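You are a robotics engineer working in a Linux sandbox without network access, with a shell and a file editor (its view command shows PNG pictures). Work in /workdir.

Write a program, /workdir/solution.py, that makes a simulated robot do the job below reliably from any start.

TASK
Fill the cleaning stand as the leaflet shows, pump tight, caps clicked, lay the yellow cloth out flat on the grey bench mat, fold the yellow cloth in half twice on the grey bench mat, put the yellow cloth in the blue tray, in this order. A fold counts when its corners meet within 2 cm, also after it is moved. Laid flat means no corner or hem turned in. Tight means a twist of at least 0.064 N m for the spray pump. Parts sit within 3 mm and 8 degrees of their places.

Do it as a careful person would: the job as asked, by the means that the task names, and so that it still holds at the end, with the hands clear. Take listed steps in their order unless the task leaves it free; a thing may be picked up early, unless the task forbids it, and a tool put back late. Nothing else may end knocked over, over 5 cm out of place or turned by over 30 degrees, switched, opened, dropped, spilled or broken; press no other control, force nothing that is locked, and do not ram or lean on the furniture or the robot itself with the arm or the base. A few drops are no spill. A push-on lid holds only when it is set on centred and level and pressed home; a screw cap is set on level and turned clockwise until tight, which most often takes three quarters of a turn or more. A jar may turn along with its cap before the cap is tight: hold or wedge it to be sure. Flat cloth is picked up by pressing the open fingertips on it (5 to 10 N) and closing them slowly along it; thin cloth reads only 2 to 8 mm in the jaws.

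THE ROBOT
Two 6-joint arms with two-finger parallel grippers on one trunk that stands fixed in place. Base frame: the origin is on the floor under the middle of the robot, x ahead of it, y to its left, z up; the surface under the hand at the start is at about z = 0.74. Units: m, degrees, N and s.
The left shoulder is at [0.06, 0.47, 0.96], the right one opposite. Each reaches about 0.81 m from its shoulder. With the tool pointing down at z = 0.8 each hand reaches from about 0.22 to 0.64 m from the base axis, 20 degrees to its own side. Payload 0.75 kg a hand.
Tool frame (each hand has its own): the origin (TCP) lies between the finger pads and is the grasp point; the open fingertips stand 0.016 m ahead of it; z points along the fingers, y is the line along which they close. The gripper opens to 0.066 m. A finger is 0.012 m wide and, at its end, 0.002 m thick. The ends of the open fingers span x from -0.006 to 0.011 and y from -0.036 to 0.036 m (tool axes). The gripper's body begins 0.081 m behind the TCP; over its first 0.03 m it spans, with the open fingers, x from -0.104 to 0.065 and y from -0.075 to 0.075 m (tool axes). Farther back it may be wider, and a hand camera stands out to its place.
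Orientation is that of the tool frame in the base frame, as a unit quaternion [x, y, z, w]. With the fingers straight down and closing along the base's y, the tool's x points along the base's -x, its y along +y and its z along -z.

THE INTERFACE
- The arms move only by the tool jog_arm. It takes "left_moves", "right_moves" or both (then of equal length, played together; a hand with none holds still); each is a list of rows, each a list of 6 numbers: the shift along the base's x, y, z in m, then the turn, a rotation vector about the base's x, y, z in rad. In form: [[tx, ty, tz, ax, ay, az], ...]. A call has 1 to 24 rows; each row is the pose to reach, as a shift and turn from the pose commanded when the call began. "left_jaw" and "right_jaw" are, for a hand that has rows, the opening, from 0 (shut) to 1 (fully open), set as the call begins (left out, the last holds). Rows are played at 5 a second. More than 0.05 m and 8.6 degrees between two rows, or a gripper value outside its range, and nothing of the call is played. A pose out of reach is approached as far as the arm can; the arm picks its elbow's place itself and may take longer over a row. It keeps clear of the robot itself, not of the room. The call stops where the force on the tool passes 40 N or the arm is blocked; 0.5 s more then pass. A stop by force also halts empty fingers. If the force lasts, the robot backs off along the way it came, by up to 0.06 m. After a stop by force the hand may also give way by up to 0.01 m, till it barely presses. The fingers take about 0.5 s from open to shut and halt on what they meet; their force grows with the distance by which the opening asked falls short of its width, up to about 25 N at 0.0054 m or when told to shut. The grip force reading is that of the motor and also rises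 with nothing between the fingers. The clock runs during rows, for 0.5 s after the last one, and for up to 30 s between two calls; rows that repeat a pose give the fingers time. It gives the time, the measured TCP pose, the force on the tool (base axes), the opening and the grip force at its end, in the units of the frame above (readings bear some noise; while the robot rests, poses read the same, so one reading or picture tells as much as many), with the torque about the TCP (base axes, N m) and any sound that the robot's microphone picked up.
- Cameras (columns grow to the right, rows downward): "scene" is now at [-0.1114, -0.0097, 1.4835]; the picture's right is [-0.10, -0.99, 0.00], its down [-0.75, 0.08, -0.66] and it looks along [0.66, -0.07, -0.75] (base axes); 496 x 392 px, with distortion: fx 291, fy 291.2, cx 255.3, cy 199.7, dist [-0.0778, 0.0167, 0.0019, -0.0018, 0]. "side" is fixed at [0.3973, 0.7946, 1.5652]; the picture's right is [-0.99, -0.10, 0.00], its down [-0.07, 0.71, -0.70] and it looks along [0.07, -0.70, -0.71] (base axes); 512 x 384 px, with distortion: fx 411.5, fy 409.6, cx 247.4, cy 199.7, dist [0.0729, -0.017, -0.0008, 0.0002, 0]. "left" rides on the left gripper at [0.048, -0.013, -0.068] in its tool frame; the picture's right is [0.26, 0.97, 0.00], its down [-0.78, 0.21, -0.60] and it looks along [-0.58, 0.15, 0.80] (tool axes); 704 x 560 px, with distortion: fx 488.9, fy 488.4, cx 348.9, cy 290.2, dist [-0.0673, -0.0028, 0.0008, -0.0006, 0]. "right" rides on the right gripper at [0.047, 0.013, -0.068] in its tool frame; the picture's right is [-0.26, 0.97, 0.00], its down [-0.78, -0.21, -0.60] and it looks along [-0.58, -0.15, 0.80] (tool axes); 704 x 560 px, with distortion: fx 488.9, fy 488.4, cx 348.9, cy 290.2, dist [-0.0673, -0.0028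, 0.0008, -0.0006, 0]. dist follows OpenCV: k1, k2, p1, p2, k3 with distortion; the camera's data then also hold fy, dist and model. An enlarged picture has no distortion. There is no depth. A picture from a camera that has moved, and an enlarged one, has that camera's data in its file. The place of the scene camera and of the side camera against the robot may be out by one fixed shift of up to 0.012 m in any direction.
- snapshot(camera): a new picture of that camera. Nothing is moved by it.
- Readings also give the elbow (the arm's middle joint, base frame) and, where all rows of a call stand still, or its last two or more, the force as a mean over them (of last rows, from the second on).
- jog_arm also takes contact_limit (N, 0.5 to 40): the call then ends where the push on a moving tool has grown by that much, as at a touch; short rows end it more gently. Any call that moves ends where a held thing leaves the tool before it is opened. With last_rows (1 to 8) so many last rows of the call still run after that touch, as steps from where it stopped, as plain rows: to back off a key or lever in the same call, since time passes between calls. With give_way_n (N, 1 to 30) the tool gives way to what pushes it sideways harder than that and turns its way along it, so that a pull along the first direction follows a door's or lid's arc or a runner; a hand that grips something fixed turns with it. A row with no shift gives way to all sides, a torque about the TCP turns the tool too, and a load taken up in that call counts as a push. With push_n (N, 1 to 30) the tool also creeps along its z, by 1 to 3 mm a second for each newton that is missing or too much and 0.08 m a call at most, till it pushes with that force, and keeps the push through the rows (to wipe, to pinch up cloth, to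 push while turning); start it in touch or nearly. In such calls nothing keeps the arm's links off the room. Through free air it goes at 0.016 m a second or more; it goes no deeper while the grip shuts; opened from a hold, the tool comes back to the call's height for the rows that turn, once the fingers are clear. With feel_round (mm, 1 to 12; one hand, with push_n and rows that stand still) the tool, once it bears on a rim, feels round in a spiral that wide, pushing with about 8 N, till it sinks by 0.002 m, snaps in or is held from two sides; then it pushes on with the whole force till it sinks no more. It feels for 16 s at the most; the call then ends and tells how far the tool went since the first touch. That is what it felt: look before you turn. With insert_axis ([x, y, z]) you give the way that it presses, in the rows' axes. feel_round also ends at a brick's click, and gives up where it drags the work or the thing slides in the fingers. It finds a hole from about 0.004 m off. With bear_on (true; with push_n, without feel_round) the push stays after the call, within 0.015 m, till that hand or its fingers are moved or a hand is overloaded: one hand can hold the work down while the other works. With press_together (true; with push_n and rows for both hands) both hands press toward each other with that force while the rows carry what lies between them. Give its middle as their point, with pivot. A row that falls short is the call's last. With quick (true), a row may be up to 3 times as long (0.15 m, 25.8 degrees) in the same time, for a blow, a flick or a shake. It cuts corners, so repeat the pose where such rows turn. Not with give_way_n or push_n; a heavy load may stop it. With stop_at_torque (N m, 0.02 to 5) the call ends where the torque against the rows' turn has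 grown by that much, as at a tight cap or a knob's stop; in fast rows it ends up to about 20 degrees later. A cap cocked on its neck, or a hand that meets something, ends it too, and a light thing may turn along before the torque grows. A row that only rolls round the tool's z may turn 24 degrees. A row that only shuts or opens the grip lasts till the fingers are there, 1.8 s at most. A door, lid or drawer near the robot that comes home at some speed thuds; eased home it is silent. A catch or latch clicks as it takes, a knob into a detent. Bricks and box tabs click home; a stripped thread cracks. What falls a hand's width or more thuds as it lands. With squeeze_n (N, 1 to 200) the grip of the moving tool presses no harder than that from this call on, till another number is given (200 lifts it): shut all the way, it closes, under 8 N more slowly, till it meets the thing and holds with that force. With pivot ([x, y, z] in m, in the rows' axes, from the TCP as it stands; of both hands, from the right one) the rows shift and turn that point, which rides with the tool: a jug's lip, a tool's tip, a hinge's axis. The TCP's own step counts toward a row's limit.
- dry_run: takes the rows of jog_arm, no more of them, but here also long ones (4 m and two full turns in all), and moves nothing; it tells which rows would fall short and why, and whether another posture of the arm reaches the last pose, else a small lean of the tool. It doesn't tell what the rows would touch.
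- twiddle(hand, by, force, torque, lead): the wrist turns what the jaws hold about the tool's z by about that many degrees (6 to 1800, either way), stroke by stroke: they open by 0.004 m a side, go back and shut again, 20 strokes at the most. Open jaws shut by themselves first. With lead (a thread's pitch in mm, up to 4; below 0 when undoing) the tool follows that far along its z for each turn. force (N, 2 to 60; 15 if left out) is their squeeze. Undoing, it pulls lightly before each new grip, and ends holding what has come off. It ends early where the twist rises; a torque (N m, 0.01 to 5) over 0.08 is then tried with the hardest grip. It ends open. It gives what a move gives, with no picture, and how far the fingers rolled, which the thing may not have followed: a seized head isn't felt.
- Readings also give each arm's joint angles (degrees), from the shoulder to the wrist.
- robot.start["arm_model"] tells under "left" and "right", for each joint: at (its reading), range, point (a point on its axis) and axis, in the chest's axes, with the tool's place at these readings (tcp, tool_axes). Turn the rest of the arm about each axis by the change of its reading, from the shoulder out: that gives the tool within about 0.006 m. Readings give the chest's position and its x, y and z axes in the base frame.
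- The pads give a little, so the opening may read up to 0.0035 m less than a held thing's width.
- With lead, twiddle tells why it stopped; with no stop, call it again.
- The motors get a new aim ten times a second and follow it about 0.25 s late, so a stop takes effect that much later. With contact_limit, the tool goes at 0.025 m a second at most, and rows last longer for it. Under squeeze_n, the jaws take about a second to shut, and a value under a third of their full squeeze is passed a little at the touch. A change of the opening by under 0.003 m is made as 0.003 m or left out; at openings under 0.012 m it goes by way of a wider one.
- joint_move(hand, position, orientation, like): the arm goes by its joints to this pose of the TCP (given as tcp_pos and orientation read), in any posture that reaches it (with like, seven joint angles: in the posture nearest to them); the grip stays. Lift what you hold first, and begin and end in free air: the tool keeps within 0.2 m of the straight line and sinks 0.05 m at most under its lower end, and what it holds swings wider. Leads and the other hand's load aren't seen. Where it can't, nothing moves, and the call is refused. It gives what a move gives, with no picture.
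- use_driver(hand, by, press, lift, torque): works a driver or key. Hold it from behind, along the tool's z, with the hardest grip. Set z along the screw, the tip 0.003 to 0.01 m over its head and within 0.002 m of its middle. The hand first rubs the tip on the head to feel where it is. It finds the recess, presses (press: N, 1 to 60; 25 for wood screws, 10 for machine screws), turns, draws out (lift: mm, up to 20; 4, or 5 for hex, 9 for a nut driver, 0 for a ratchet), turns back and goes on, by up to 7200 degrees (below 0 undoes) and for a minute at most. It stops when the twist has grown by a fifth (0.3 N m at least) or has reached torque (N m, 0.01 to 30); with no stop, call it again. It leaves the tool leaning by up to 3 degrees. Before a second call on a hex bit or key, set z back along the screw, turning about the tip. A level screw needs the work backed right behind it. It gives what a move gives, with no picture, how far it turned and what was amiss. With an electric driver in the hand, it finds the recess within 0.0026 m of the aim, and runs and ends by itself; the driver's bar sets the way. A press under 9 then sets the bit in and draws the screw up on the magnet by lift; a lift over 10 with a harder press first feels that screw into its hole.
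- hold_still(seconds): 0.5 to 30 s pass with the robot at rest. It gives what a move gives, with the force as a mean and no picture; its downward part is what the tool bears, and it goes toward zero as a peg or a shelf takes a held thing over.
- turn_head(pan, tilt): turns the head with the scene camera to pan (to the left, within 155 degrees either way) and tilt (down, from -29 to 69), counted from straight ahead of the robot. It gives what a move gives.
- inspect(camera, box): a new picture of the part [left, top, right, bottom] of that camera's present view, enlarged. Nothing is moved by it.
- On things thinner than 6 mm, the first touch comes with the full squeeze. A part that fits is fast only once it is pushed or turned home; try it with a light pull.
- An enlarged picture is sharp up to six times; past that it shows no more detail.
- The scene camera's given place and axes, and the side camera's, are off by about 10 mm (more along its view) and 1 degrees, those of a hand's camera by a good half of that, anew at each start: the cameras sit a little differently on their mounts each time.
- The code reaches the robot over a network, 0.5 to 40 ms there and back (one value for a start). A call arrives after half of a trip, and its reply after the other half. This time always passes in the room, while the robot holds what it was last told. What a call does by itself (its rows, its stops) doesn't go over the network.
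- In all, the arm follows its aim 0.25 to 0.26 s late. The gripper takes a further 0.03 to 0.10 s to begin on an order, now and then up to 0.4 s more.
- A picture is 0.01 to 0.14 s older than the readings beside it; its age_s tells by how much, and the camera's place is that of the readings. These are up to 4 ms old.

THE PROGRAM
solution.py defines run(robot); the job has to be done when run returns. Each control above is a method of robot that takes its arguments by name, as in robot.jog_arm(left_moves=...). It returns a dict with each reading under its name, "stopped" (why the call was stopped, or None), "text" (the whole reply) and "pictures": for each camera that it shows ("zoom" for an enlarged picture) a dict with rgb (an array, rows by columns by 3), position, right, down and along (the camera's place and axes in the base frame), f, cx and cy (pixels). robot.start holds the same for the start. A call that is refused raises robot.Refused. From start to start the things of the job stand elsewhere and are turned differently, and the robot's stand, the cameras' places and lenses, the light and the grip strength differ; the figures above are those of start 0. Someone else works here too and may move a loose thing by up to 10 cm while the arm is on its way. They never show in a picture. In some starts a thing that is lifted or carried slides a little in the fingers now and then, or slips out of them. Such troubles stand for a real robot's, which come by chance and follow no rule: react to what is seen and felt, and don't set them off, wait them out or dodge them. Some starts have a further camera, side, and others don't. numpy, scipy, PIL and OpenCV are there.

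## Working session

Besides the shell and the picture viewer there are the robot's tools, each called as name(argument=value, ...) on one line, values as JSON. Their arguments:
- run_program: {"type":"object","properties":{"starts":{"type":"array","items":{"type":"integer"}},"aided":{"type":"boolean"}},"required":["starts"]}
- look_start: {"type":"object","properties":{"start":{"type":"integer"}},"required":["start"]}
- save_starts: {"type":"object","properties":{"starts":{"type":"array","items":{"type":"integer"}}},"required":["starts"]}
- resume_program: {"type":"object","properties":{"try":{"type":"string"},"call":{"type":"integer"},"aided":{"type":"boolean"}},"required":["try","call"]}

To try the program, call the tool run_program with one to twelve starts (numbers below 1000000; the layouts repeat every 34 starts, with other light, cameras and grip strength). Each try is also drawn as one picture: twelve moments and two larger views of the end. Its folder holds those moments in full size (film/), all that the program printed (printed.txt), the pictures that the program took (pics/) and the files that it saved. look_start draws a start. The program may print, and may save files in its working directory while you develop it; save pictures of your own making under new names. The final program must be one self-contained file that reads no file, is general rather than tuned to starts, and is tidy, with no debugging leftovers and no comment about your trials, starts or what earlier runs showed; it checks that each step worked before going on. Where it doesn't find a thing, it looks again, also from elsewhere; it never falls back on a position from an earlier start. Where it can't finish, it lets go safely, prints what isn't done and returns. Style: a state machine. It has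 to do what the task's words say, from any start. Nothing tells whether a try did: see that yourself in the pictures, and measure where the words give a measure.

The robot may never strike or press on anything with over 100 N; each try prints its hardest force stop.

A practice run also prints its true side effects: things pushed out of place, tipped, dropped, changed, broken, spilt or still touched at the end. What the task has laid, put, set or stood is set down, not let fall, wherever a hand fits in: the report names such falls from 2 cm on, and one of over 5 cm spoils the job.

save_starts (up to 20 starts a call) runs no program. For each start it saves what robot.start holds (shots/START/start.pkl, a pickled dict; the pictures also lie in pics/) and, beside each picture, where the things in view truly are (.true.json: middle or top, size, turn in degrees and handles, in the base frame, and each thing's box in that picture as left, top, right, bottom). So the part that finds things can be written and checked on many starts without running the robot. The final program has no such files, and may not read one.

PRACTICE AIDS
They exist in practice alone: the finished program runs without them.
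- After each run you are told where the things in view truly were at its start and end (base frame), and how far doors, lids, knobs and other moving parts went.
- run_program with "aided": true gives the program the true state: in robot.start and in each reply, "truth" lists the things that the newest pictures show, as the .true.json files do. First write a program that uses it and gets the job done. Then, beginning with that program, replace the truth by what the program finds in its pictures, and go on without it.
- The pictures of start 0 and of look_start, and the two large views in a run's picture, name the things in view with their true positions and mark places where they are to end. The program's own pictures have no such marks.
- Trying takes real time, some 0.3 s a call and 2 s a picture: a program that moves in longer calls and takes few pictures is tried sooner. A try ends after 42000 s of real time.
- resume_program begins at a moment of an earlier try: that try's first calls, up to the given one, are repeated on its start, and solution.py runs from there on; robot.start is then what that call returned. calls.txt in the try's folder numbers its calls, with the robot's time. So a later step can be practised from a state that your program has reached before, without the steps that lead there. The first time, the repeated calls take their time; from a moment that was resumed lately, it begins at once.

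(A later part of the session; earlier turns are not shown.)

```bash
cd /workdir/dev; grep -E "ACTION|lay from|SHAPE|Trouble|TRUE judge" ../runs/015_start48/notes.txt | cut -c1-230 | head -30; python3 - <<'E'
from dv import *
import glob
for s in (48,59,34,39):
    b=restored(sorted(glob.glob(f'/workdir/runs/015_start{s}/state/*'))[-1]); c=CELLS[b.mat]
    print(s,c.min(0),c.max(0),{n:t.pose.p[:2].round(3).tolist() for n,t in b.things.items() if n in('tray','stand','block','leaflet')})
E
cat t_cplan.py
```

```text
[42 57s] Trouble in fetch: the spray pump is not where it was.
[146 190s] Trouble in tighten: the pump has slipped in the fingers.
[264 332s]   TRUE judge open 0.34 top 0.796 [ 512  -31  743  583 -104  743  676 -196  743  519 -124  754] d01 12 23 30 02 13 [102 131 173  94 233  68]
[264 332s]   SHAPE [162.88 135.65 211.72 147.61] [233.94 232.97] fill 1.181 area 0.343 [np.float64(0.0), np.float64(0.1), np.float64(0.0), np.float64(0.2), np.float64(0.9)]
[264 332s]   ACTION 0.1213195614313859 [(array([ 0.52, -0.  ]), np.float64(0.13585833433171507)), (array([ 0.67, -0.21]), np.float64(0.8607329252003145))] stuck False
[298 382s]   TRUE judge open 0.38 top 0.788 [ 479 -162  747  493 -105  760  319   59  788  405 -156  762] d01 12 23 30 02 13 [ 60 241 233  76 276 102]
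[298 382s]   SHAPE [ 84.86 261.13  70.4  291.51] [283.98 288.97] fill 1.583 area 0.369 [np.float64(0.4), np.float64(0.4), np.float64(0.0), np.float64(1.0)]
[298 382s]   ACTION 0.35706900015750925 [(array([0.35, 0.06]), np.float64(0.4288503665062574)), (array([ 0.54, -0.13]), np.float64(1.0))] stuck False
[329 435s]   TRUE judge open 0.37 top 0.791 [ 282  -18  743  333 -141  744  464  -48  743  539 -109  765] d01 12 23 30 02 13 [133 161  99 274 184 210]
[329 435s]   SHAPE [200.57 226.12  50.86 274.11] [314.17 218.19] fill 1.267 area 0.383 [np.float64(0.5), np.float64(0.5), np.float64(0.9), np.float64(0.5), np.float64(0.7)]
[329 435s]   ACTION 0.2506881501421107 [(array([0.3 , 0.05]), np.float64(0.5103098166341101)), (array([ 0.56, -0.12]), np.float64(0.6553579477006989))] stuck False
[352 461s]   lay from 0.36
[362 480s]   TRUE judge open 0.57 top 0.788 [ 255   40  743  480   -8  743  378 -274  755  293 -229  786] d01 12 23 30 02 13 [230 285 101 275 337 293]
[362 480s]   SHAPE [231.23 165.8  288.55 228.69] [345.2  297.62] fill 0.997 area 0.547 [np.float64(0.7), np.float64(0.2), np.float64(1.0), np.float64(0.9), np.float64(1.0)]
[362 480s]   ACTION 0.5110079266545658 [(array([0.26, 0.04]), np.float64(0.9696337293286991)), (array([ 0.48, -0.01]), np.float64(0.7212184709506143))] stuck False
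[381 504s]   lay from 0.36
[391 528s]   TRUE judge open 1.0 top 0.751 [ 279   49  750  247 -236  750  537 -270  743  572   25  749] d01 12 23 30 02 13 [287 292 297 294 410 417]
[391 528s]   SHAPE [286.23 291.63 296.41 296.42] [408.43 419.24] fill 1.021 area 0.971 [np.float64(0.8), np.float64(0.7), np.float64(0.8), np.float64(0.6)]
[418 576s]   TRUE judge open 0.52 top 0.758 [ 265 -184  756  553 -173  751  560 -173  743  269 -193  743] d01 12 23 30 02 13 [288  11 292  16 295 285]
[418 576s]   SHAPE [144.79 290.45 145.87 301.96] [327.95 331.82] fill 1.034 area 0.494 [np.float64(0.6), np.float64(0.9), np.float64(0.8), np.float64(0.9)]
[448 615s]   TRUE judge open 0.26 top 0.774 [ 541 -152  755  520 -170  751  529 -171  743  518 -162  769] d01 12 23 30 02 13 [28 12 30 29 25 20]
[448 615s]   SHAPE [143.47 142.25 140.62 154.25] [196.92 213.19] fill 1.075 area 0.251 [np.float64(1.0), np.float64(0.4), np.float64(0.7), np.float64(0.2), np.float64(0.2)]
[471 645s]   TRUE judge open 0.26 top 0.78 [ 533 -429  757  517 -449  756  521 -448  747  511 -448  771] d01 12 23 30 02 13 [26 10 26 32 25 16]
[471 645s]   SHAPE [155.14 138.67 157.24 130.55] [208.77 203.5 ] fill 1.123 area 0.262 [np.float64(0.3), np.float64(0.9), np.float64(0.1), np.float64(0.7), np.float64(0.0)]
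48 [ 0.26 -0.52  0.74] [0.76 0.38 0.74] {'leaflet': [0.736, 0.0], 'stand': [0.547, 0.19], 'block': [0.329, 0.177], 'tray': [0.441, -0.386]}
59 [ 0.26 -0.66  0.74] [0.76 0.22 0.74] {'leaflet': [0.729, -0.059], 'stand': [0.541, 0.044], 'block': [0.308, 0.103], 'tray': [0.436, -0.532]}
34 [ 0.32 -0.46  0.74] [0.76 0.43 0.74] {'leaflet': [0.737, 0.23], 'stand': [0.599, 0.25], 'block': [0.366, 0.344], 'tray': [0.502, -0.329]}
39 [ 0.26 -0.47  0.74] [0.76 0.42 0.74] {'leaflet': [0.649, 0.204], 'stand': [0.543, 0.244], 'block': [0.388, 0.321], 'tray': [0.442, -0.334]}
"""cloth planning on all layouts from true corners"""
from t_plan import *
np.set_printoptions(precision=2,suppress=True,linewidth=200)
sol.note=lambda *a:None
class C:
    def __init__(s,p,e1,e2): s.place=at_height(p,0.743); s.edges=np.array([unit(at_height(e1,0)),unit(at_height(e2,0))]); s.inward=unit(s.edges.sum(0)); s.quality=1
class O:
    def __init__(s,q): s.q=q
    def quad(s): return s.q
class Stop(Exception): pass
class FakeCell:
    class calibration:
        offsets=staticmethod(lambda h:np.zeros(6))
def tilt(P): return '%d'%round(angle_between(P.R[:,2],-UP)/DEG)
def yt(x): return '%d/%s'%(round(bearing(-x.tool.R[:,0])/DEG),tilt(x.tool))
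def stop(*a): raise Stop
for s in (map(int,sys.argv[1:]) if len(sys.argv)>1 else range(34)):
    b,tr=layout(s); T=truth(s); t0=time.time(); b.cell=FakeCell
    for n in MOUNTS: b.things[n].pose=seat_of(n,b.things[MOUNTS[n][0]])
    F=Folder(b); pl=F.work_place(); out='%2d %.2f %.2f pl %.3f %+.3f '%(s,*tr[:2],pl[0],pl[1]-tr[1])
    c=np.array(T['yellow cloth']['own_corners']); a=unit(at_height(c[2]-c[3],0)); n=np.cross(UP,a)
    c3,c2=C(c[3],a,n),C(c[2],n,-a)
    try: p,w=F.plan_hang(pl,c3,c2); out+='|h'
    except Trouble as e: out+='|nohang '+str(e)[4:16]
    for st in (0,1):
        try: p,w=cheapest(F.plan_drag,[(h,pl,c3,st) for h in HANDS])
        except Trouble as e: out+='|nodrag%d'%st
    X,Y=AHEAD,LEFT; q=np.array([pl+Y*0.15,pl-Y*0.15,pl-Y*0.15+X*0.3,pl+Y*0.15+X*0.3])
    try:
        p,w=F.plan_hang(pl,C(q[0],-Y,X),C(q[1],X,Y))
        w=F.plan_lay(p,pl,0.135,0); out+=' lay %.2f '%((w[0]['left']*TIP).p[0]-pl[0])+tilt(w[0]['left'])
        for half in (0.103,0.152): F.level_with(p,pl,half,0,0.15,HANGING+0.055)
        for st in TRAIL: F.posed({'right':p['right']},{'right':pl+st})
    except Trouble as e: out+='|noagain '+str(e)
    try:
        p,w,e=F.plan_first_fold(q); u=unit(e[1]-e[0]); v=np.cross(UP,u)
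        out+=' |f1 '+' '.join(yt(x) for x in p.values())+' y%.2f th%d max %d %d '%((e[0]+v*0.075)[1],round(bearing(u)/DEG),*[max(int(tilt(x[h])) for x in w) for h in HANDS])+'rel '+','.join(tilt(x) for x in F.posed(p,{'left':e[0]+u*0.016+v*0.032+UP*0.017,'right':e[1]-u*0.016+v*0.032+UP*0.017},wrap(bearing(u)+np.pi/2)).values())
        q=np.array([e[0]+v*0.15,e[0],e[1],e[1]+v*0.15])
        p,w,e=F.plan_second_fold(q); out+=' |f2 '+' '.join(yt(x) for x in p.values())+' g%.0f'%(F.arms_gap({h:x.tool for h,x in p.items()},0.045)*1e3)
        q=np.array([e[0]-u*0.15,e[1]-u*0.15,e[1],e[0]]); F.peek=stop; F.open_sides=[-v,u]
        F.stow(O(q))
    except Stop: out+='|stow'
    except Trouble as e: out+=' !'+str(e)
    print(out,'%.1fs'%(time.time()-t0),flush=True)
```

```bash
cd /workdir; grep -h -A1 -E "caught" runs/01[345]_start*/notes.txt | grep -B1 " in " | head -0; for d in runs/01[45]_start*; do python3 - $d <<'E'
import sys,re
L=open(sys.argv[1]+'/notes.txt').read().split('\n'); name=None; out=[]
for l in L:
    if 'STATE mount' in l: name=l.split('mount ')[1]
    if name=='spray pump':
        if '  caught' in l or '  in [' in l: out.append(re.sub(r'\s+',' ',l.split(']',1)[1]))
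        if 'TRUE spray pump' in l and out: print(sys.argv[1][5:],''.join(out),'=>',l.split('pump')[1][:45]); out=[]
E
done | cut -c1-200
```

```text
014_start105  caught [-0.3 -0.46 -1.23] in [-0.1 -0.33 1.14] =>  ([0.549, 0.257, 0.812], 7, -123.0, [0.767, 0
014_start107  caught [-0.34 0.78 -0.89] in [ 0.45 0.1 -0.72] =>  ([0.549, 0.307, 0.809], 0, 71.0, [0.765, 0.8
014_start108  caught [-0.21 0.27 -2.99] in [-0.17 -0.57 2.95] =>  ([0.499, 0.307, 0.809], 0, 68.0, [0.765, 0.8
014_start114  caught [-0.98 0.25 -3.04] in [1.17 0.13 2.96] =>  ([0.549, 0.357, 0.809], 0, -162.0, [0.765, 0
014_start116  caught [-0.41 0.05 -2.99] in [-0.79 -0.56 -2.4 ] =>  ([0.549, 0.257, 0.809], 0, 54.0, [0.765, 0.8
014_start124  caught [ 0.14 1.88 -3.09] in [1.68 1.73 1.79] =>  ([0.549, 0.157, 0.812], 7, -130.0, [0.767, 0
014_start124  caught [-0.49 -0.29 -2.19] in [ 1.97 -0.82 2.11] =>  ([0.548, 0.157, 0.809], 0, -112.0, [0.765, 0
014_start126  caught [-1.05 0.75 -3.19] in [ 0.17 -0.3 2.55] =>  ([0.599, 0.307, 0.809], 0, 68.0, [0.765, 0.8
014_start127  caught [-0.2 0.63 -2.52] in [0. 1.26 2.99] =>  ([0.55, 0.106, 0.812], 7, -106.0, [0.767, 0.
015_start34  caught [ 0.63 -0.14 0.21] in [ 1.73 -1.1 2.87] =>  ([0.599, 0.307, 0.809], 0, -127.0, [0.765, 0
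015_start37  caught [-0.08 0.21 -1.87] in [0.55 0.39 4.03] =>  ([0.549, 0.257, 0.809], 0, -123.0, [0.765, 0
015_start39  caught [ 1.35 0.62 -0.05] in [ 1.55 -0.21 1.28] =>  ([0.55, 0.307, 0.809], 0, 67.0, [0.765, 0.85
015_start44  caught [-1.27 0.46 -4.97] in [ 0.86 -0.22 -0.11] =>  ([0.549, 0.157, 0.809], 0, 70.0, [0.765, 0.8
015_start48  caught [-0.87 0.37 -3.14] in [-0.19 -0. 0.1 ] =>  ([0.549, 0.257, 0.809], 0, 86.0, [0.765, 0.8
015_start56  caught [-1.18 -0.18 -2.1 ] in [0.53 0.56 3.57] =>  ([0.549, 0.157, 0.809], 0, -123.0, [0.765, 0
015_start59  caught [ 1.37 -0.91 -1.8 ] in [2.2 1.7 4.3] =>  ([0.549, 0.107, 0.809], 0, -136.0, [0.765, 0
```

```bash
cd /workdir/dev; cat > /tmp/ed1.py <<'E'
import sys; sys.path.insert(0,'/workdir/dev')
from ed import *
cut('p55','def sits_right','def wobble','''def sits_right(name, thing, seat):
    """Whether the part is in its seat; the pump sits loosely, and may lean, till it is screwed on."""
    off = thing.point(entry_of(name)) - seat.world(UP * entry_of(name))
    slack, lean = (2, 25 * DEG) if name == "spray pump" else (1, 7 * DEG)
    return max(length(off[:2]) / 0.004, off[2] / 0.005) < slack and angle_between(thing.pose.R[:, 2], UP) < lean


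''')
sub('p75','''        grip.held = tool.inverse() * thing.pose

    def range_load''','''        if edges > 0.42:
            grip.held = tool.inverse() * thing.pose

    def range_load''')
sub('p75','self.wedge, self.thread_started, self.stuck_strokes = 9, False, 0','self.wedge, self.thread_started, self.stuck = 9, False, 0.0')
cut('p75','        arm, starting, done, stiff = self.arm','    def screwed_down','''        arm, starting, done, stiff, free = self.arm, not self.thread_started, 0, 0, False
        plain = np.array(arm.aims_along([tool.shifted(-UP * 0.002 * starting) for tool in tools]))
        plain += arm.pushing(-UP * 4) * starting
        aims = [aim + self.wedging(aim) * (ramp(k, 6, 12) if starting else 1) for k, aim in enumerate(plain)]
        self.thread_started = True
        while done < len(aims) and stiff < 2:
            rows = aims[done:done + (2 if stiff else 3 if self.stuck else 5)]
            stopped = self.cell.play({self.hand: rows})
            if stopped or arm.width < 0.018:
                self.wedge *= 0.75 if stopped and "force" in stopped else 1
                self.stuck += stiff - 0.5 * (free and stiff)
                raise Trouble("the pump has slipped in the fingers")
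            done += len(rows)
            twist = -arm.torque @ forward(self.hand, arm.q).R[:, 2]
            note("  twisted", done, "%.2f" % twist, tools[done - 1].offset_to(arm.pose)[:3] * 1e3, arm.force, arm.width)
            probe("twist")
            stiff = stiff + 1 if twist > TIGHT_TWIST else 0
            free = free or done > 3 and not stiff
        self.stuck = max(self.stuck + (stiff == 2) - 0.5 * free, 0)
        self.cell.play({self.hand: [plain[done - 1]]})
        return done

    def tighten(self):
        """Screw the pump on till stroke after stroke sticks, or it is time to look at it; returns whether they did.

        A stroke that sticks only after some way counts half: the pump may just have come home, or the bottle has turned along.
        """
        self.use("left")
        grip, tools = self.screwing_stroke()
        first = self.hover_over(grip, tools[0], 0.014)
        tools = [tool.shifted(first.p - tools[0].p) for tool in tools]
        turned = 0
        while True:
            self.reach_round(grip, tools[0])
            self.close_on(grip, COLLAR_SQUEEZE)
            done = self.twist(tools)
            turned += done * STROKE_STEP
            if self.stuck >= STUCK_STROKES or turned > TURN_BETWEEN_LOOKS * (1 + self.stuck):
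                self.let_go(grip.opening(0.014))
                return self.stuck >= STUCK_STROKES
            self.cell.grip({self.hand: grip.opening(0.014)})
            self.cell.follow({self.hand: [tool.toward(tool * HOVER, 0.2) for tool in tools[done - 1::-1]]})

''')
sub('p75','TIGHT_TWIST = 0.14  # as the wrist reads it, with its own friction','TIGHT_TWIST, STUCK_STROKES = 0.14, 2  # the twist as the wrist reads it, with its own friction')
sub('p90','fitter.stuck_strokes = 1','fitter.stuck = 1.0')
sub('p90','"tighten": 10','"tighten": 14')

# spreader
sub('p85','''        self.area_when_hung = 0.0

''','''        self.area_when_hung, self.last_held, self.setbacks = 0.0, [], 0

''')
sub('p85','''            return 0.1 + 0.9 * corner.quality
''','''            spent = self.setbacks and any(length(at_height(corner.place - spot, 0)) < 0.07 for spot in self.last_held)
            return (0.1 + 0.9 * corner.quality) * (0.35 if spent else 1)
''')
cut('p85','        A cloth that is still small after','        place = self.work_place()','''        Corners by which the cloth has hung in vain are trusted less; a cloth that stays small is stuck in itself.
        """
        self.setbacks = self.setbacks + 1 if outline.area < 1.06 * self.area_when_hung else 0
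        stuck = self.setbacks > 0 and outline.area / CLOTH_SIDE ** 2 < (0.62 if self.setbacks < 3 else 0.88)
        self.area_when_hung = 0.0
''')
sub('p85','''            self.let_go(-AHEAD * 0.01)
            return
''','''            self.last_held = [self.tip(hand).p - AHEAD * BITE for hand in self.holding]
            self.let_go(-AHEAD * 0.01)
            return
''')
sub('p85','''        waypoints = self.plan_lay(pinches, place, self.half_gap() - 0.001, turning)
''','''        try:
            waypoints = self.plan_lay(pinches, place, self.half_gap() - 0.001, turning)
        except Trouble:
            waypoints = self.plan_lay(pinches, place, HALF_HEM, turning)
''')
sub('p85','self.plan_lay(pinches, place, 0.13, turning)','self.plan_lay(pinches, place, HALF_HEM, turning)')
sub('p85','HANGING = CLOTH_SIDE - BITE\n','HANGING, HALF_HEM = CLOTH_SIDE - BITE, 0.13\n')
E
python3 /tmp/ed1.py; python3 t_f2.py 015 2 34 37 39 | cut -c1-250 | head -50
```

```text
== 015_start34
[318 413s] FOLD 2 [[ 0.53 -0.03 0.75] [ 0.53 -0.18 0.75]] {'left': (-91.7, 26.5), 'right': (-82.0, 31.2)}
[321 418s] corner left [1.72 3.64 0. ]
[321 418s] corner right [ 3.92 -1.57 0. ]
[328 427s] pinched [('left', ([ 0.24, -0.42, 0.89]), 0.0109), ('right', ([2.13, 0.9 , 0.62]), 0.0077)]
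[330 428s] TRUE taken open 0.46 top 0.808 [ 335 -185 779 593 -186 743 594 -182 749 332 -182 808] d01 12 23 30 02 13 [261 7 269 29 261 269]
[330 428s] flaps {'left': (34.5, 15.9, 10.6), 'right': (34.0, -16.0, 6.4)}
[332 429s] ends ['scene'] [None, ([ 20.58, -10.61])]
[332 429s] TRUE ends [None, [10, 4, -1]] [ 304 -185 829 539 -194 743 540 -190 749 303 -181 858]
[334 429s] ends ('left', 'right') [None, ([ 20.58, -10.61])]
[334 429s] TRUE ends [None, [11, 4, -1]] [ 304 -186 829 538 -194 743 539 -190 749 303 -181 858]
[336 432s] ends ['scene'] [None, ([-1.52, -0.96])]
[336 432s] TRUE ends [None, [9, 3, -1]] [ 385 -192 851 538 -194 743 539 -190 749 381 -188 880]
[338 432s] ends ('left', 'right') [None, ([-1.52, -0.96])]
[338 432s] TRUE ends [None, [9, 3, -1]] [ 385 -192 851 538 -194 743 539 -190 749 382 -188 880]
[340 435s] TRUE folded open 0.26 top 0.79 [ 508 -189 761 548 -192 744 549 -188 750 506 -186 790] d01 12 23 30 02 13 [44 7 59 29 42 63]
[342 438s] STATE judge_cloth dust blower
== 015_start37
[357 474s] FOLD 2 [[ 0.5 -0.03 0.75] [ 0.5 -0.18 0.75]] {'left': (-108.4, 31.2), 'right': (-69.6, 21.9)}
[360 478s] corner left [2.65 7.01 0. ]
[360 478s] corner right [-0.94 0.76 0. ]
[368 491s] pinched [('left', ([-0.08, -2.32, -2.05]), 0.0061), ('right', ([ 0.14, 0.36, -1.11]), 0.0061)]
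[370 493s] TRUE taken open 0.49 top 0.809 [ 280 -174 785 549 -180 744 541 -183 749 277 -176 809] d01 12 23 30 02 13 [272 10 271 24 264 280]
[370 493s] flaps {'left': (33.7, 22.7, 3.4), 'right': (34.2, -21.9, 4.8999999999999995)}
[372 494s] ends ['scene'] [None, ([30.63, -3.85])]
[372 494s] TRUE ends [None, [-3, 1, -1]] [ 291 -175 836 536 -180 744 529 -184 749 288 -177 859]
[374 494s] ends ('left', 'right') [None, ([30.63, -3.85])]
[374 494s] TRUE ends [None, [-3, 1, -1]] [ 291 -175 836 536 -180 744 529 -184 749 288 -178 860]
[376 497s] ends ['scene'] [None, None]
[376 497s] TRUE ends [None, None] [ 374 -166 858 536 -180 744 529 -184 749 371 -169 882]
[378 497s] ends ('left', 'right') [None, ([-2.41, 1.79])]
[378 497s] TRUE ends [None, [-5, 3, -1]] [ 374 -166 858 536 -180 744 529 -184 749 371 -168 881]
[380 501s] TRUE folded open 0.27 top 0.792 [ 496 -169 768 540 -182 745 533 -185 749 493 -171 792] d01 12 23 30 02 13 [51 9 60 24 45 67]
[382 509s] STATE judge_cloth dust blower
== 015_start39
[379 518s] FOLD 2 [[ 0.52 -0.05 0.75] [ 0.51 -0.19 0.75]] {'left': (-100.2, 26.5), 'right': (-75.5, 31.2)}
[382 523s] corner left [-1.69 -0.66 0. ]
[382 523s] corner right [ 2.67 -3.37 0. ]
[388 530s] < jog_arm stopped in row 1 (right hand): the held thing left the tool; the commanded pose is now the measured one | stopped in row 1 (right hand): the held thing left the tool; the commande
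[389 536s] pinched [('left', ([ 2.53, -0.82, 2.7 ]), 0.0101), ('right', ([1.86, 3.27, 2.82]), 0.0073)]
[393 540s] TRUE taken open 0.45 top 0.815 [ 530 -193 750 281 -167 804 283 -163 801 531 -196 743] d01 12 23 30 02 13 [256 5 257 8 254 259]
[393 540s] flaps {'left': (35.3, 16.0, 7.8), 'right': (32.8, -22.0, 7.0)}
[395 541s] ends ['scene'] [None, ([17.67, -5.7 ])]
[395 541s] TRUE ends [None, [1, -1, 5]] [ 523 -194 750 291 -162 839 292 -158 837 524 -197 743]
[397 541s] ends ('left', 'right') [None, ([17.67, -5.7 ])]
[397 541s] TRUE ends [None, [1, -1, 5]] [ 523 -194 750 291 -162 840 293 -158 837 524 -197 743]
[399 543s] ends ['scene'] [None, ([0.84, 0.36])]
[399 543s] TRUE ends [None, [2, 0, 5]] [ 523 -194 750 374 -176 860 376 -172 858 524 -197 743]
[401 543s] ends ('left', 'right') [None, ([0.84, 0.36])]
[401 543s] TRUE ends [None, [2, 0, 5]] [ 523 -194 750 374 -176 860 376 -172 858 524 -197 743]
```

```bash
cd /workdir/dev; cat > /tmp/ed2.py <<'E'
import sys; sys.path.insert(0,'/workdir/dev')
from ed import *
cut('p85','FLAP_LOSS = {1','class Folder','''FLAP_LOSS = {1: 0.002, 2: -0.0035}  # by how much the hem lands short of where it was pinched, for so many layers
# The second fold takes more length from the outer layer than from the inner one. The first fold is made a little askew,
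# with its upper layer that far ahead and aside, so that both ends of the strip share the difference.
LEAD, LEAD_ASIDE = 0.009, 0.006
STACK_BITE = 0.052


''')
cut('p85','    def plan_first_fold','    def sight_corner','''    def half_lay(self, pinches, ends, turning):
        """The way on which a hanging cloth is laid down sideways to its middle, beginning with its hem at these ends."""
        along, half = unit(ends[1] - ends[0]), length(pinches["left"].spot - pinches["right"].spot) / 2
        line = ((-0.045, HANGING + 0.045), (-0.045, HANGING + 0.002), (-0.017, HANGING - 0.01), (0.045, HANGING - 0.04),
                (0.15, 0.118))
        return [self.posed(pinches, {hand: ends.mean(0) + np.cross(UP, along) * back + UP * z - along * SIDE[hand] * half * 0.99
                                     for hand in HANDS}, turning) for back, z in line]

    def plan_first_fold(self, quad):
        """Pinches on the near hem, the way on which the far half is then laid down sideways, and where it ends."""
        for strip in self.strip_places()[:16]:
            ends, along = strip[1:3], unit(strip[2] - strip[1])
            turning = wrap(bearing(along) - bearing(quad[1] - quad[0]))
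            with suppress(Trouble):
                self.plan_second_fold(strip)
                pinches = self.near_pinches(quad, 1, {hand: (end, turning) for hand, end in zip(HANDS, ends)})
                spots = np.array([pinch.spot for pinch in pinches.values()])
                half, above = (spots[0] - spots[1]) / 2, ends.mean(0) - np.cross(UP, along) * 0.045
                rise = [spots.mean(0) + AHEAD * x + UP * z for x, z in ((0.04, 0.13), (0.11, HANGING + 0.03))]
                stations = [(middle, 0) for middle in rise] + [
                    (at_height(rise[1] + (above - rise[1]) * share, TABLE + HANGING + 0.045), share) for share in (1 / 3, 2 / 3)]
                waypoints = [self.posed(pinches, {hand: middle + rot_z(turning * share) @ half * SIDE[hand] * 0.99
                                                  for hand in HANDS}, turning * share) for middle, share in stations]
                return pinches, waypoints + self.half_lay(pinches, ends, turning), ends
        raise Trouble("there is no room to fold the cloth")

    def plan_second_fold(self, quad):
        """Pinches on the strip's near end, the way on which they draw it nearer, and where its far end then is."""
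        pinches = self.near_pinches(quad, 2)
        spots, ahead = np.mean([pinch.spot for pinch in pinches.values()], 0), unit(quad[2:].mean(0) - quad[:2].mean(0))
        shift = ahead * min(0.01, self.near_edge() + 0.01 - spots[0])
        landed, lifted = (self.posed(pinches, {hand: pinch.spot + shift + ahead * x + UP * z for hand, pinch in pinches.items()},
                                     upright=False) for x, z in ((0.18, 0.02), (0, 0.12)))
        return pinches, [lifted], quad[[3, 2]] + shift - ahead * 0.075

''')
cut('p85','    def fold(self, quad','    def stow','''    def on_arc(self, pinches, ends, angle):
        """Tool poses on the arc about the crease, that far before the held corners come to lie on the ends."""
        layers, along = pinches["left"].layers, unit(ends[1] - ends[0])
        way, low, tips = folding_way(ends, layers), 0.009 + 2 * layers * LAYER, {}
        for (hand, pinch), end in zip(pinches.items(), ends):
            radius = CLOTH_SIDE / 2 - pinch.flap
            lead = (along * LEAD + way * SIDE[hand] * LEAD_ASIDE) * (layers == 1) * (1 + np.cos(angle)) / 2
            back = pinch.flap - FLAP_LOSS[layers] + radius * (1 - np.cos(angle))
            tips[hand] = at_height(end + along * pinch.beside + lead - way * back, TABLE + low + (radius - low) * np.sin(angle))
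        turning = wrap(bearing(-way) - bearing(-pinches["left"].inward))
        return self.posed(pinches, tips, turning, upright=layers == 1)

    def land(self, pinches, waypoints, ends):
        """Take the held side along the waypoints, then lay its corners on those of the opposite side."""
        layers = pinches["left"].layers
        self.sweep(waypoints[:-4], 0.025)
        self.sweep(waypoints[-4:], 0.015)
        for reach, angles in ((0.06, [90]), (0.025, [70, 50, 30]), (0.015, [15, 0])):
            ends = self.sight_ends(ends, folding_way(ends, layers), reach, layers)
            self.sweep([self.on_arc(pinches, ends, angle * DEG) for angle in angles], 0.013)
        probe("folded")
        self.open_sides[layers - 1] = folding_way(ends, layers)
        self.let_go(self.open_sides[layers - 1] * 0.015)

    def fold(self, quad, pinches, waypoints, ends):
        note("  FOLD", pinches["left"].layers, ends)
        self.take_corners(quad, pinches)
        self.land(pinches, waypoints, ends)

''')
sub('p85','''class Folder(Spreader):''','''def folding_way(ends, layers):
    """The way in which the held side goes to meet these ends: to the right for the first fold, ahead for the second."""
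    return np.cross(UP, unit(ends[1] - ends[0])) * (-1 if layers == 1 else 1)


class Folder(Spreader):''')
E
python3 /tmp/ed2.py; grep -n "turning = wrap(bearing(-way)" ../parts/p85_cloth.py
```

```text
521:        turning = wrap(bearing(-way) - bearing(-pinches["left"].inward))
547:        turning = wrap(bearing(-way) - bearing(inward))
```

```bash
cd /workdir/dev; python3 - <<'E'
from ed import *
sub('p85','''        turning = wrap(bearing(-way) - bearing(-pinches["left"].inward))
''','''        turning = wrap(bearing(np.cross(UP, along)) - bearing(pinches["left"].inward))
''')
E
cat > e10.py <<'E'
exec(open('/workdir/dev/e9.py').read())
def TC(): return np.array(TAP.truth['yellow cloth']['own_corners'])
class XFolder(Folder):
    over,variant,trials=0,0,0
    def shoot(s,tag,cams=('scene',)):
        pts=np.array([s.tip(h).p for h in HANDS]+list(at_height(p,TABLE) for p in TC()))
        ns=[]
        for c in cams: s.cell.view(c,*((pts,0.07) if c=='scene' else ())); ns.append(TAP.n)
        s.rec['ev'].append(dict(tag=tag,n=ns,C=TC(),tips={h:(s.tip(h).p,s.tip(h).R) for h in HANDS},w={h:s.cell.arms[h].width for h in HANDS}))
    def take_corners(s,quad,pinches):
        along,inward=unit(quad[1]-quad[0]),pinches['left'].inward; layers=pinches['left'].layers
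        near=s.peek(pinches); C=TC(); n=TAP.n
        corners=[s.sight_corner(h,near[h],pinches[h],c,unit(inward+along*SIDE[h])) for h,c in zip(HANDS,quad)]
        if layers==1:
            if not s.rec.get('held'):
                s.held=[int(length((C-c)[:,:2]).argmin()) for c in corners]; rest=[i for i in range(4) if i not in s.held]
                s.ly=[rest[int(length(C[rest]-C[i]).argmin())] for i in s.held]
            s.bias=np.array([at_height(c-C[i],0) for c,i in zip(corners,s.held)]); note('  bias',s.bias*1e3)
        else:
            P=C[[s.held[0],s.ly[0]]]; b=at_height(inward*(P@inward).min()+along*(P@along).max(),TABLE+0.008)+s.bias[1]
            pinches['right'].shift(b-corners[1]); note('  bounding',(b-corners[1])*1e3); corners[1]=b; s.side=corners[0]-corners[1]
        s.rec.update(held=s.held,ly=s.ly,layers=layers,bias=s.bias,corners=corners,C0=C,peek=n,inward=inward)
        s.take(pinches)
        for p,c in zip(pinches.values(),corners): p.flap,p.beside=(p.pinned-c)@inward,(p.pinned-c)@along
        s.rec['flap']={h:(p.flap,p.beside) for h,p in pinches.items()}
        note("  flaps",{h:(p.flap*1e3,p.beside*1e3,s.cell.arms[h].width*1e3) for h,p in pinches.items()})
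        s.shoot('taken')
    def sight_ends(s,guesses,way,reach,layers):
        s.shoot('sight',('scene',) if s.over and s.trials>1 else ('scene','left','right')); C=TC()
        if layers==1: e=C[s.ly]+s.bias
        else:
            P=C[[s.held[1],s.ly[1]]]; al=-unit(at_height(s.side,0)); w=np.cross(UP,al)
            b=at_height(w*(P@w).max()+al*(P@al).max(),TABLE+0.008)+s.bias[1]; e=np.array([b+s.side,b])
        s.rec['ev'][-1].update(guess=guesses,ends=e)
        return e+folding_way(e,layers)*s.over
    def on_arc(s,pinches,ends,angle):
        layers,along=pinches['left'].layers,unit(ends[1]-ends[0])
        way,low,tips=folding_way(ends,layers),(0.017,0.029,0.021,0.023)[s.variant]+(0.008 if layers==2 else -0.005 if s.over else 0),{}
        for (hand,pinch),end in zip(pinches.items(),ends):
            radius=CLOTH_SIDE/2-pinch.flap+s.over/2
            lead=(along*LEAD+way*SIDE[hand]*LEAD_ASIDE)*(layers==1)*(1+np.cos(angle))/2
            back=pinch.flap-FLAP_LOSS[layers]+radius*(1-np.cos(angle))
            tips[hand]=at_height(end+along*pinch.beside+lead-way*back,TABLE+low+(radius-low)*np.sin(angle))
        s.rec['goal']=tips; s.rec['way']=way
        return s.posed(pinches,tips,wrap(bearing(np.cross(UP,along))-bearing(pinches['left'].inward)),upright=layers==1)
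    def release(s,way):
        A=s.cell.arms; v=s.variant
        if v==0: return s.let_go(way*0.015)
        s.holding=[]
        if v==2:
            out={h:A[h].pose.R[:,1]*np.sign(A[h].pose.R[:,1]@way) for h in HANDS}
            s.cell.play({h:A[h].aims_along([A[h].pose.shifted(out[h]*d) for d in (0.007,0.014,0.014)]) for h in HANDS},{h:A[h].width+0.028 for h in HANDS},squeeze_n=200)
        else: s.cell.grip({h:A[h].width+(0.024 if v==1 else 0.05) for h in HANDS},2,squeeze_n=200)
        s.shoot('opened')
        s.sweep([{h:s.shifted_hold(h,way*0.008*(v==1)+UP*r) for h in HANDS} for r in (0.025,0.07)],0.02)
    def land(s,pinches,waypoints,ends):
        layers=pinches['left'].layers
        s.sweep(waypoints[:-4],0.025); s.sweep(waypoints[-4:],0.015)
        for reach,angles in ((0.06,[90]),(0.025,[70,50,30]),(0.015,[15,0])):
            ends=s.sight_ends(ends,folding_way(ends,layers),reach,layers)
            s.sweep([s.on_arc(pinches,ends,a*DEG) for a in angles],0.013)
        s.shoot('folded',('scene',) if s.over else ('scene','left','right'))
        s.open_sides[layers-1]=way=folding_way(ends,layers); s.release(way)
        s.shoot('after',('scene',) if s.over else ('scene','left','right'))
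        s.rec.update(variant=s.variant,over=s.over); pickle.dump(s.rec,open('trials.pkl','ab')); note('  TRIAL',layers,s.variant,s.over)
    def fold(s,quad,pinches,waypoints,ends):
        layers=pinches['left'].layers; note('  FOLD',layers,ends); s.rec=dict(ev=[])
        s.take_corners(quad,pinches)
        while layers==1 and s.trials<6 and TAP.t<900:
            s.over,s.variant=0.042,(S+s.trials)%4; s.trials+=1
            e=ends+np.cross(UP,unit(ends[1]-ends[0]))*0.021
            turning=wrap(bearing(np.cross(UP,ends[1]-ends[0]))-bearing(pinches['left'].inward))
            s.land(pinches,waypoints[:-5]+s.half_lay(pinches,e,turning),e)
            quad=TC()[s.held]+s.bias; quad=np.array([at_height(p,TABLE+LAYER) for p in quad]); al=unit(quad[1]-quad[0])
            pinches={h:Pinch(c+al*SIDE[h]*BESIDE,np.cross(UP,al),BITE,1) for h,c in zip(HANDS,quad)}
            s.plan_pinches(pinches,15); s.rec=dict(ev=[],held=s.held)
            s.take_corners(quad,pinches)
            turning=wrap(bearing(ends[1]-ends[0])-bearing(al))
            waypoints=[s.posed(pinches,{h:p.spot+p.inward*x+UP*z for h,p in pinches.items()}) for x,z in ((0.07,0.13),(0.1,0.26))]+s.half_lay(pinches,ends,turning)
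        s.over,s.variant=0,1+(S+layers)%3
        s.land(pinches,waypoints,ends)
        if layers==2:
            c=TC().mean(0)
            for yaw in (0,50,100,150):
                try:
                    P=looking_at('right',c-heading(yaw*DEG)*0.06+UP*0.13,yaw*DEG,c)
                    if within_reach('right',P) and s.bench.arm_room('right',P,JAW_SPAN,['cloth'])>0.01:
                        s.park(['left']); s.travel({'right':P},JAW_SPAN); s.cell.view('right'); note('  STACKPIC',yaw)
                except Trouble as t: note('  nopic',t)
def exp(robot):
    global JOB
    JOB=Job(robot); JOB.folder=XFolder(JOB.bench); MOST_TRIES.update(spread=12,fold=4,stow=2)
    may=JOB.may_try; JOB.may_try=lambda a,n=None: may(a,n) and TAP.t<1250
    JOB.run()
_probe=probe
def probe(tag,name=None):
    if tag not in ('twist','taken'): _probe(tag,name)
E
python3 t_cplan.py 2>&1 | cut -c1-200
```

```text
 0 0.49 -0.33 pl 0.326 +0.290 |h lay 0.34 51 |f1 -90/4 -90/4 y-0.06 th0 max 50 44 rel 17,19 |f2 -94/27 -86/27 g60|stow 3.8s
 1 0.45 -0.28 pl 0.278 +0.290 |h lay 0.34 35 |f1 -90/4 -90/4 y-0.03 th0 max 41 37 rel 12,16 |f2 -108/22 -70/31 g60|stow 3.0s
 2 0.45 -0.43 pl 0.268 +0.280 |nohang cloth is out lay 0.35 60 |f1 -90/4 -90/4 y-0.09 th0 max 53 28 rel 20,7 |f2 -94/27 -71/27 g59|stow 2.3s
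 3 0.45 -0.38 pl 0.278 +0.290 |h lay 0.33 48 |f1 -90/4 -90/4 y-0.06 th0 max 44 32 rel 14,10 |f2 -94/27 -71/27 g59|stow 2.7s
 4 0.45 -0.38 pl 0.278 +0.290 |h lay 0.35 52 |f1 -90/4 -90/4 y-0.06 th0 max 44 32 rel 14,10 |f2 -94/27 -71/27 g59|stow 2.6s
 5 0.45 -0.33 pl 0.268 +0.290 |nohang cloth is out lay 0.36 44 |f1 -90/4 -90/4 y-0.09 th0 max 53 28 rel 20,7 |f2 -94/27 -71/27 g59|stow 2.3s
 6 0.40 -0.33 pl 0.263 +0.290 |h lay 0.31 32 |f1 -90/4 -90/4 y-0.06 th0 max 45 32 rel 14,10 |f2 -109/27 -71/27 g60|stow 1.6s
 7 0.45 -0.43 pl 0.278 +0.290 |nohang cloth is out lay 0.34 56 |f1 -90/4 -90/4 y-0.07 th0 max 49 27 rel 17,9 |f2 -94/27 -71/27 g59|stow 2.4s
 8 0.40 -0.43 pl 0.263 +0.290 |nohang cloth is out lay 0.36 60 |f1 -90/4 -90/4 y-0.07 th0 max 49 29 rel 17,17 |f2 -109/27 -71/27 g60|stow 1.5s
 9 0.45 -0.38 pl 0.278 +0.290 |h lay 0.34 48 |f1 -90/4 -90/4 y-0.06 th0 max 44 32 rel 14,10 |f2 -94/27 -71/27 g59|stow 2.6s
10 0.45 -0.48 pl 0.268 +0.290 |nohang cloth is out lay 0.36 74 |f1 -90/4 -90/4 y-0.12 th0 max 64 20 rel 26,10 |f2 -94/27 -71/27 g59|stow 2.3s
11 0.45 -0.48 pl 0.278 +0.290 |nohang cloth is out lay 0.35 74 |f1 -90/4 -90/4 y-0.08 th-12 max 51 22 rel 18,9 |f2 76/14 -82/31 g58|stow 3.1s
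12 0.45 -0.28 pl 0.278 +0.290 |h lay 0.33 32 |f1 -90/4 -90/4 y-0.03 th0 max 41 37 rel 12,16 |f2 -108/22 -70/31 g60|stow 2.9s
13 0.45 -0.38 pl 0.278 +0.290 |h lay 0.34 48 |f1 -90/4 -90/4 y-0.06 th0 max 44 32 rel 14,10 |f2 -94/27 -71/27 g59|stow 2.7s
14 0.45 -0.38 pl 0.278 +0.290 |nohang cloth is out lay 0.34 48 |f1 -90/4 -90/4 y-0.06 th0 max 44 32 rel 14,10 |f2 -94/27 -71/27 g59|stow 2.3s
15 0.45 -0.38 pl 0.278 +0.290 |h lay 0.34 48 |f1 -90/4 -90/4 y-0.06 th0 max 44 32 rel 14,10 |f2 -94/27 -71/27 g59|stow 2.5s
16 0.49 -0.38 pl 0.326 +0.290 |h lay 0.34 59 |f1 -90/4 -90/4 y-0.06 th0 max 50 44 rel 17,19 |f2 -94/27 -86/27 g60|stow 3.5s
17 0.45 -0.38 pl 0.278 +0.290 |h lay 0.34 48 |f1 -90/4 -90/4 y-0.06 th0 max 44 32 rel 14,10 |f2 -94/27 -71/27 g59|stow 2.6s
18 0.40 -0.43 pl 0.263 +0.290 |nohang cloth is out lay 0.36 60 |f1 -90/4 -90/4 y-0.08 th0 max 53 28 rel 17,7 |f2 -109/27 -71/27 g60|stow 1.4s
19 0.45 -0.38 pl 0.278 +0.290 |h lay 0.34 48 |f1 -90/4 -90/4 y-0.06 th0 max 44 32 rel 14,10 |f2 -94/27 -71/27 g59|stow 2.6s
20 0.45 -0.38 pl 0.278 +0.290 |nohang cloth is out lay 0.34 48 |f1 -90/4 -90/4 y-0.06 th0 max 44 32 rel 14,10 |f2 -94/27 -71/27 g59|stow 2.4s
21 0.45 -0.28 pl 0.278 +0.290 |h lay 0.36 39 |f1 -90/4 -90/4 y-0.03 th0 max 41 37 rel 12,16 |f2 -108/22 -70/31 g60|stow 2.9s
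22 0.45 -0.48 pl 0.278 +0.290 |nohang cloth is out lay 0.34 69 |f1 -90/4 -90/4 y-0.10 th-6 max 58 21 rel 20,10 |f2 -100/27 -77/27 g59|stow 2.6s
23 0.45 -0.28 pl 0.278 +0.290 |h lay 0.34 35 |f1 -90/4 -90/4 y-0.03 th0 max 41 37 rel 12,16 |f2 -108/22 -70/31 g60|stow 3.0s
24 0.49 -0.33 pl 0.326 +0.290 |h lay 0.34 51 |f1 -90/4 -90/4 y-0.06 th0 max 50 44 rel 17,19 |f2 -94/27 -86/27 g60|stow 3.5s
25 0.45 -0.53 pl 0.278 +0.290 |h lay 0.30 75 |f1 -91/11 -90/4 y-0.15 th-6 max 73 12 rel 35,9 |f2 -100/27 -77/27 g59|stow 2.6s
26 0.45 -0.38 pl 0.278 +0.290 |h lay 0.34 48 |f1 -90/4 -90/4 y-0.06 th0 max 44 32 rel 14,10 |f2 -94/27 -71/27 g59|stow 2.6s
27 0.45 -0.33 pl 0.278 +0.290 |h lay 0.34 40 |f1 -90/4 -90/4 y-0.06 th0 max 44 32 rel 14,10 |f2 -94/27 -71/27 g59|stow 2.6s
28 0.45 -0.38 pl 0.268 +0.290 |h lay 0.31 41 |f1 -90/4 -90/4 y-0.06 th0 max 44 32 rel 14,10 |f2 -94/27 -71/27 g59|stow 2.5s
29 0.44 -0.48 pl 0.278 +0.290 |nohang cloth is out lay 0.34 69 |f1 -90/4 -90/4 y-0.10 th-6 max 58 21 rel 20,10 |f2 -100/27 -77/27 g59|stow 2.7s
30 0.49 -0.38 pl 0.326 +0.290 |nohang cloth is out lay 0.34 59 |f1 -90/4 -90/4 y-0.06 th0 max 50 44 rel 17,19 |f2 -94/27 -86/27 g60|stow 3.3s
31 0.44 -0.38 pl 0.278 +0.290 |h lay 0.34 48 |f1 -90/4 -90/4 y-0.06 th0 max 44 32 rel 14,10 |f2 -94/27 -71/27 g59|stow 2.6s
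32 0.49 -0.38 pl 0.326 +0.290 |h lay 0.34 59 |f1 -90/4 -90/4 y-0.06 th0 max 50 44 rel 17,19 |f2 -94/27 -86/27 g60|stow 3.5s
33 0.45 -0.28 pl 0.278 +0.290 |h lay 0.34 35 |f1 -90/4 -90/4 y-0.03 th0 max 41 37 rel 12,16 |f2 -108/22 -70/31 g60|stow 2.9s
```

```bash
cd /workdir/dev; cat > mock2.py <<'E'
"""mock run of an experiment file's cloth part: mock2.py e10.py layout"""
import os,sys
os.makedirs('/tmp/x_start3',exist_ok=True)
from mock import *
os.chdir('/tmp/x_start3')
np.set_printoptions(precision=1,suppress=True,linewidth=200)
G=sol.__dict__; G.update(pickle=pickle,sys=sys); exec(open('/workdir/dev/'+sys.argv[1]).read(),G)
s=int(sys.argv[2]); M=Mock(); G['TAP']=M; J=G['JOB']=Job(M); J.folder=F=G.get('XFolder',Folder)(J.bench); b,tr=layout(s)
for n in MOUNTS: b.things[n].pose=seat_of(n,b.things[MOUNTS[n][0]])
J.bench.things,J.bench.mat=b.things,b.mat; pl=F.work_place()+UP*0.004; X,Y=AHEAD,LEFT
sol.note=lambda *a:print('%.0f'%M.t,*a) if len(sys.argv)>3 or a[0][:7] in('  SHAPE','  ACTIO','  FOLD','STATE','Trouble','  TRIAL','  STACK','  nopic') else 0
def setp(P,C=None): M.poly=np.array(P); M.truth['yellow cloth']=dict(own_corners=np.array(P if C is None else C),lies_open=1,top_z=0.75)
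setp([pl+Y*.148,pl-Y*.148,pl-Y*.148+X*.297,pl+Y*.148+X*.297])
rel=getattr(F,'release',None)
def release(way):
    rel(way); t=np.array([at_height(F.tip(h).p,0.744) for h in HANDS])+way*0.033; al=unit(t[1]-t[0]); t+=np.outer([-1,1],al)*0.016
    if J.folds_made==1: setp([t[0]-way*.15,t[0],t[1],t[1]-way*.15],[t[0],t[1],t[1]-way*F.over,t[0]-way*F.over])
    else: setp([t[0]-way*.15,t[1]-way*.15,t[1],t[0]],[t[1]]*4)
F.release=release
hl=F.half_lay
def sweep(w,step=0.03,_s=F.sweep):
    _s(w,step)
    if len(w)==4 and J.folds_made==1:
        t=np.array([at_height(F.tip(h).p,0.744) for h in HANDS])-Y*0.15+np.outer([-1,1],X)*0.016; C=M.truth['yellow cloth']['own_corners']; setp([t[0]+Y*.15,t[0],t[1],t[1]+Y*.15],[C[0],C[1],t[1],t[0]])
    if len(w)==1 and J.folds_made==2 and F.holding and F.tip('left').p[2]>0.855 and M.poly[2,0]-F.tip('left').p[0]>0.22:
        C=M.truth['yellow cloth']['own_corners']; setp(M.poly-X*0.075,C-X*0.075)
F.sweep=sweep
def probe(tag,*a):
    if tag=='stack down': setp(M.poly-M.poly.mean(0)+tr+UP*0.02)
sol.probe=probe
st=J.judge_cloth; k=0
while st and k<8: print(st.__name__,'%.0f'%M.t,M.n,'cpu %.1f'%time.process_time()); st=st(); k+=1
E
python3 mock2.py e10.py 3 2>&1 | tail -40 | cut -c1-200
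```

```text
judge_cloth 0 1 cpu 0.6
0   SHAPE [294.4 296.2 294.3 296.3] [417.5 417.7] fill 1.008 area 0.977 [np.float64(1.0), np.float64(1.0), np.float64(1.0), np.float64(1.0)]
fold 0 3 cpu 0.7
0   FOLD 1 [[ 0.3 -0.1  0.7]
 [ 0.6 -0.1  0.7]]
38   TRIAL 1 3 0.042
Traceback (most recent call last):
  File "/workdir/dev/mock2.py", line 32, in <module>
    while st and k<8: print(st.__name__,'%.0f'%M.t,M.n,'cpu %.1f'%time.process_time()); st=st(); k+=1
                                                                                           ~~^^
  File "/workdir/out/sol_src.py", line 2905, in fold
    folder.fold(quad, *plan)
    ~~~~~~~~~~~^^^^^^^^^^^^^
  File "<string>", line 76, in fold
  File "/workdir/out/sol_src.py", line 2293, in plan_pinches
    raise Trouble("the cloth is out of reach")
sol.Trouble: the cloth is out of reach
```

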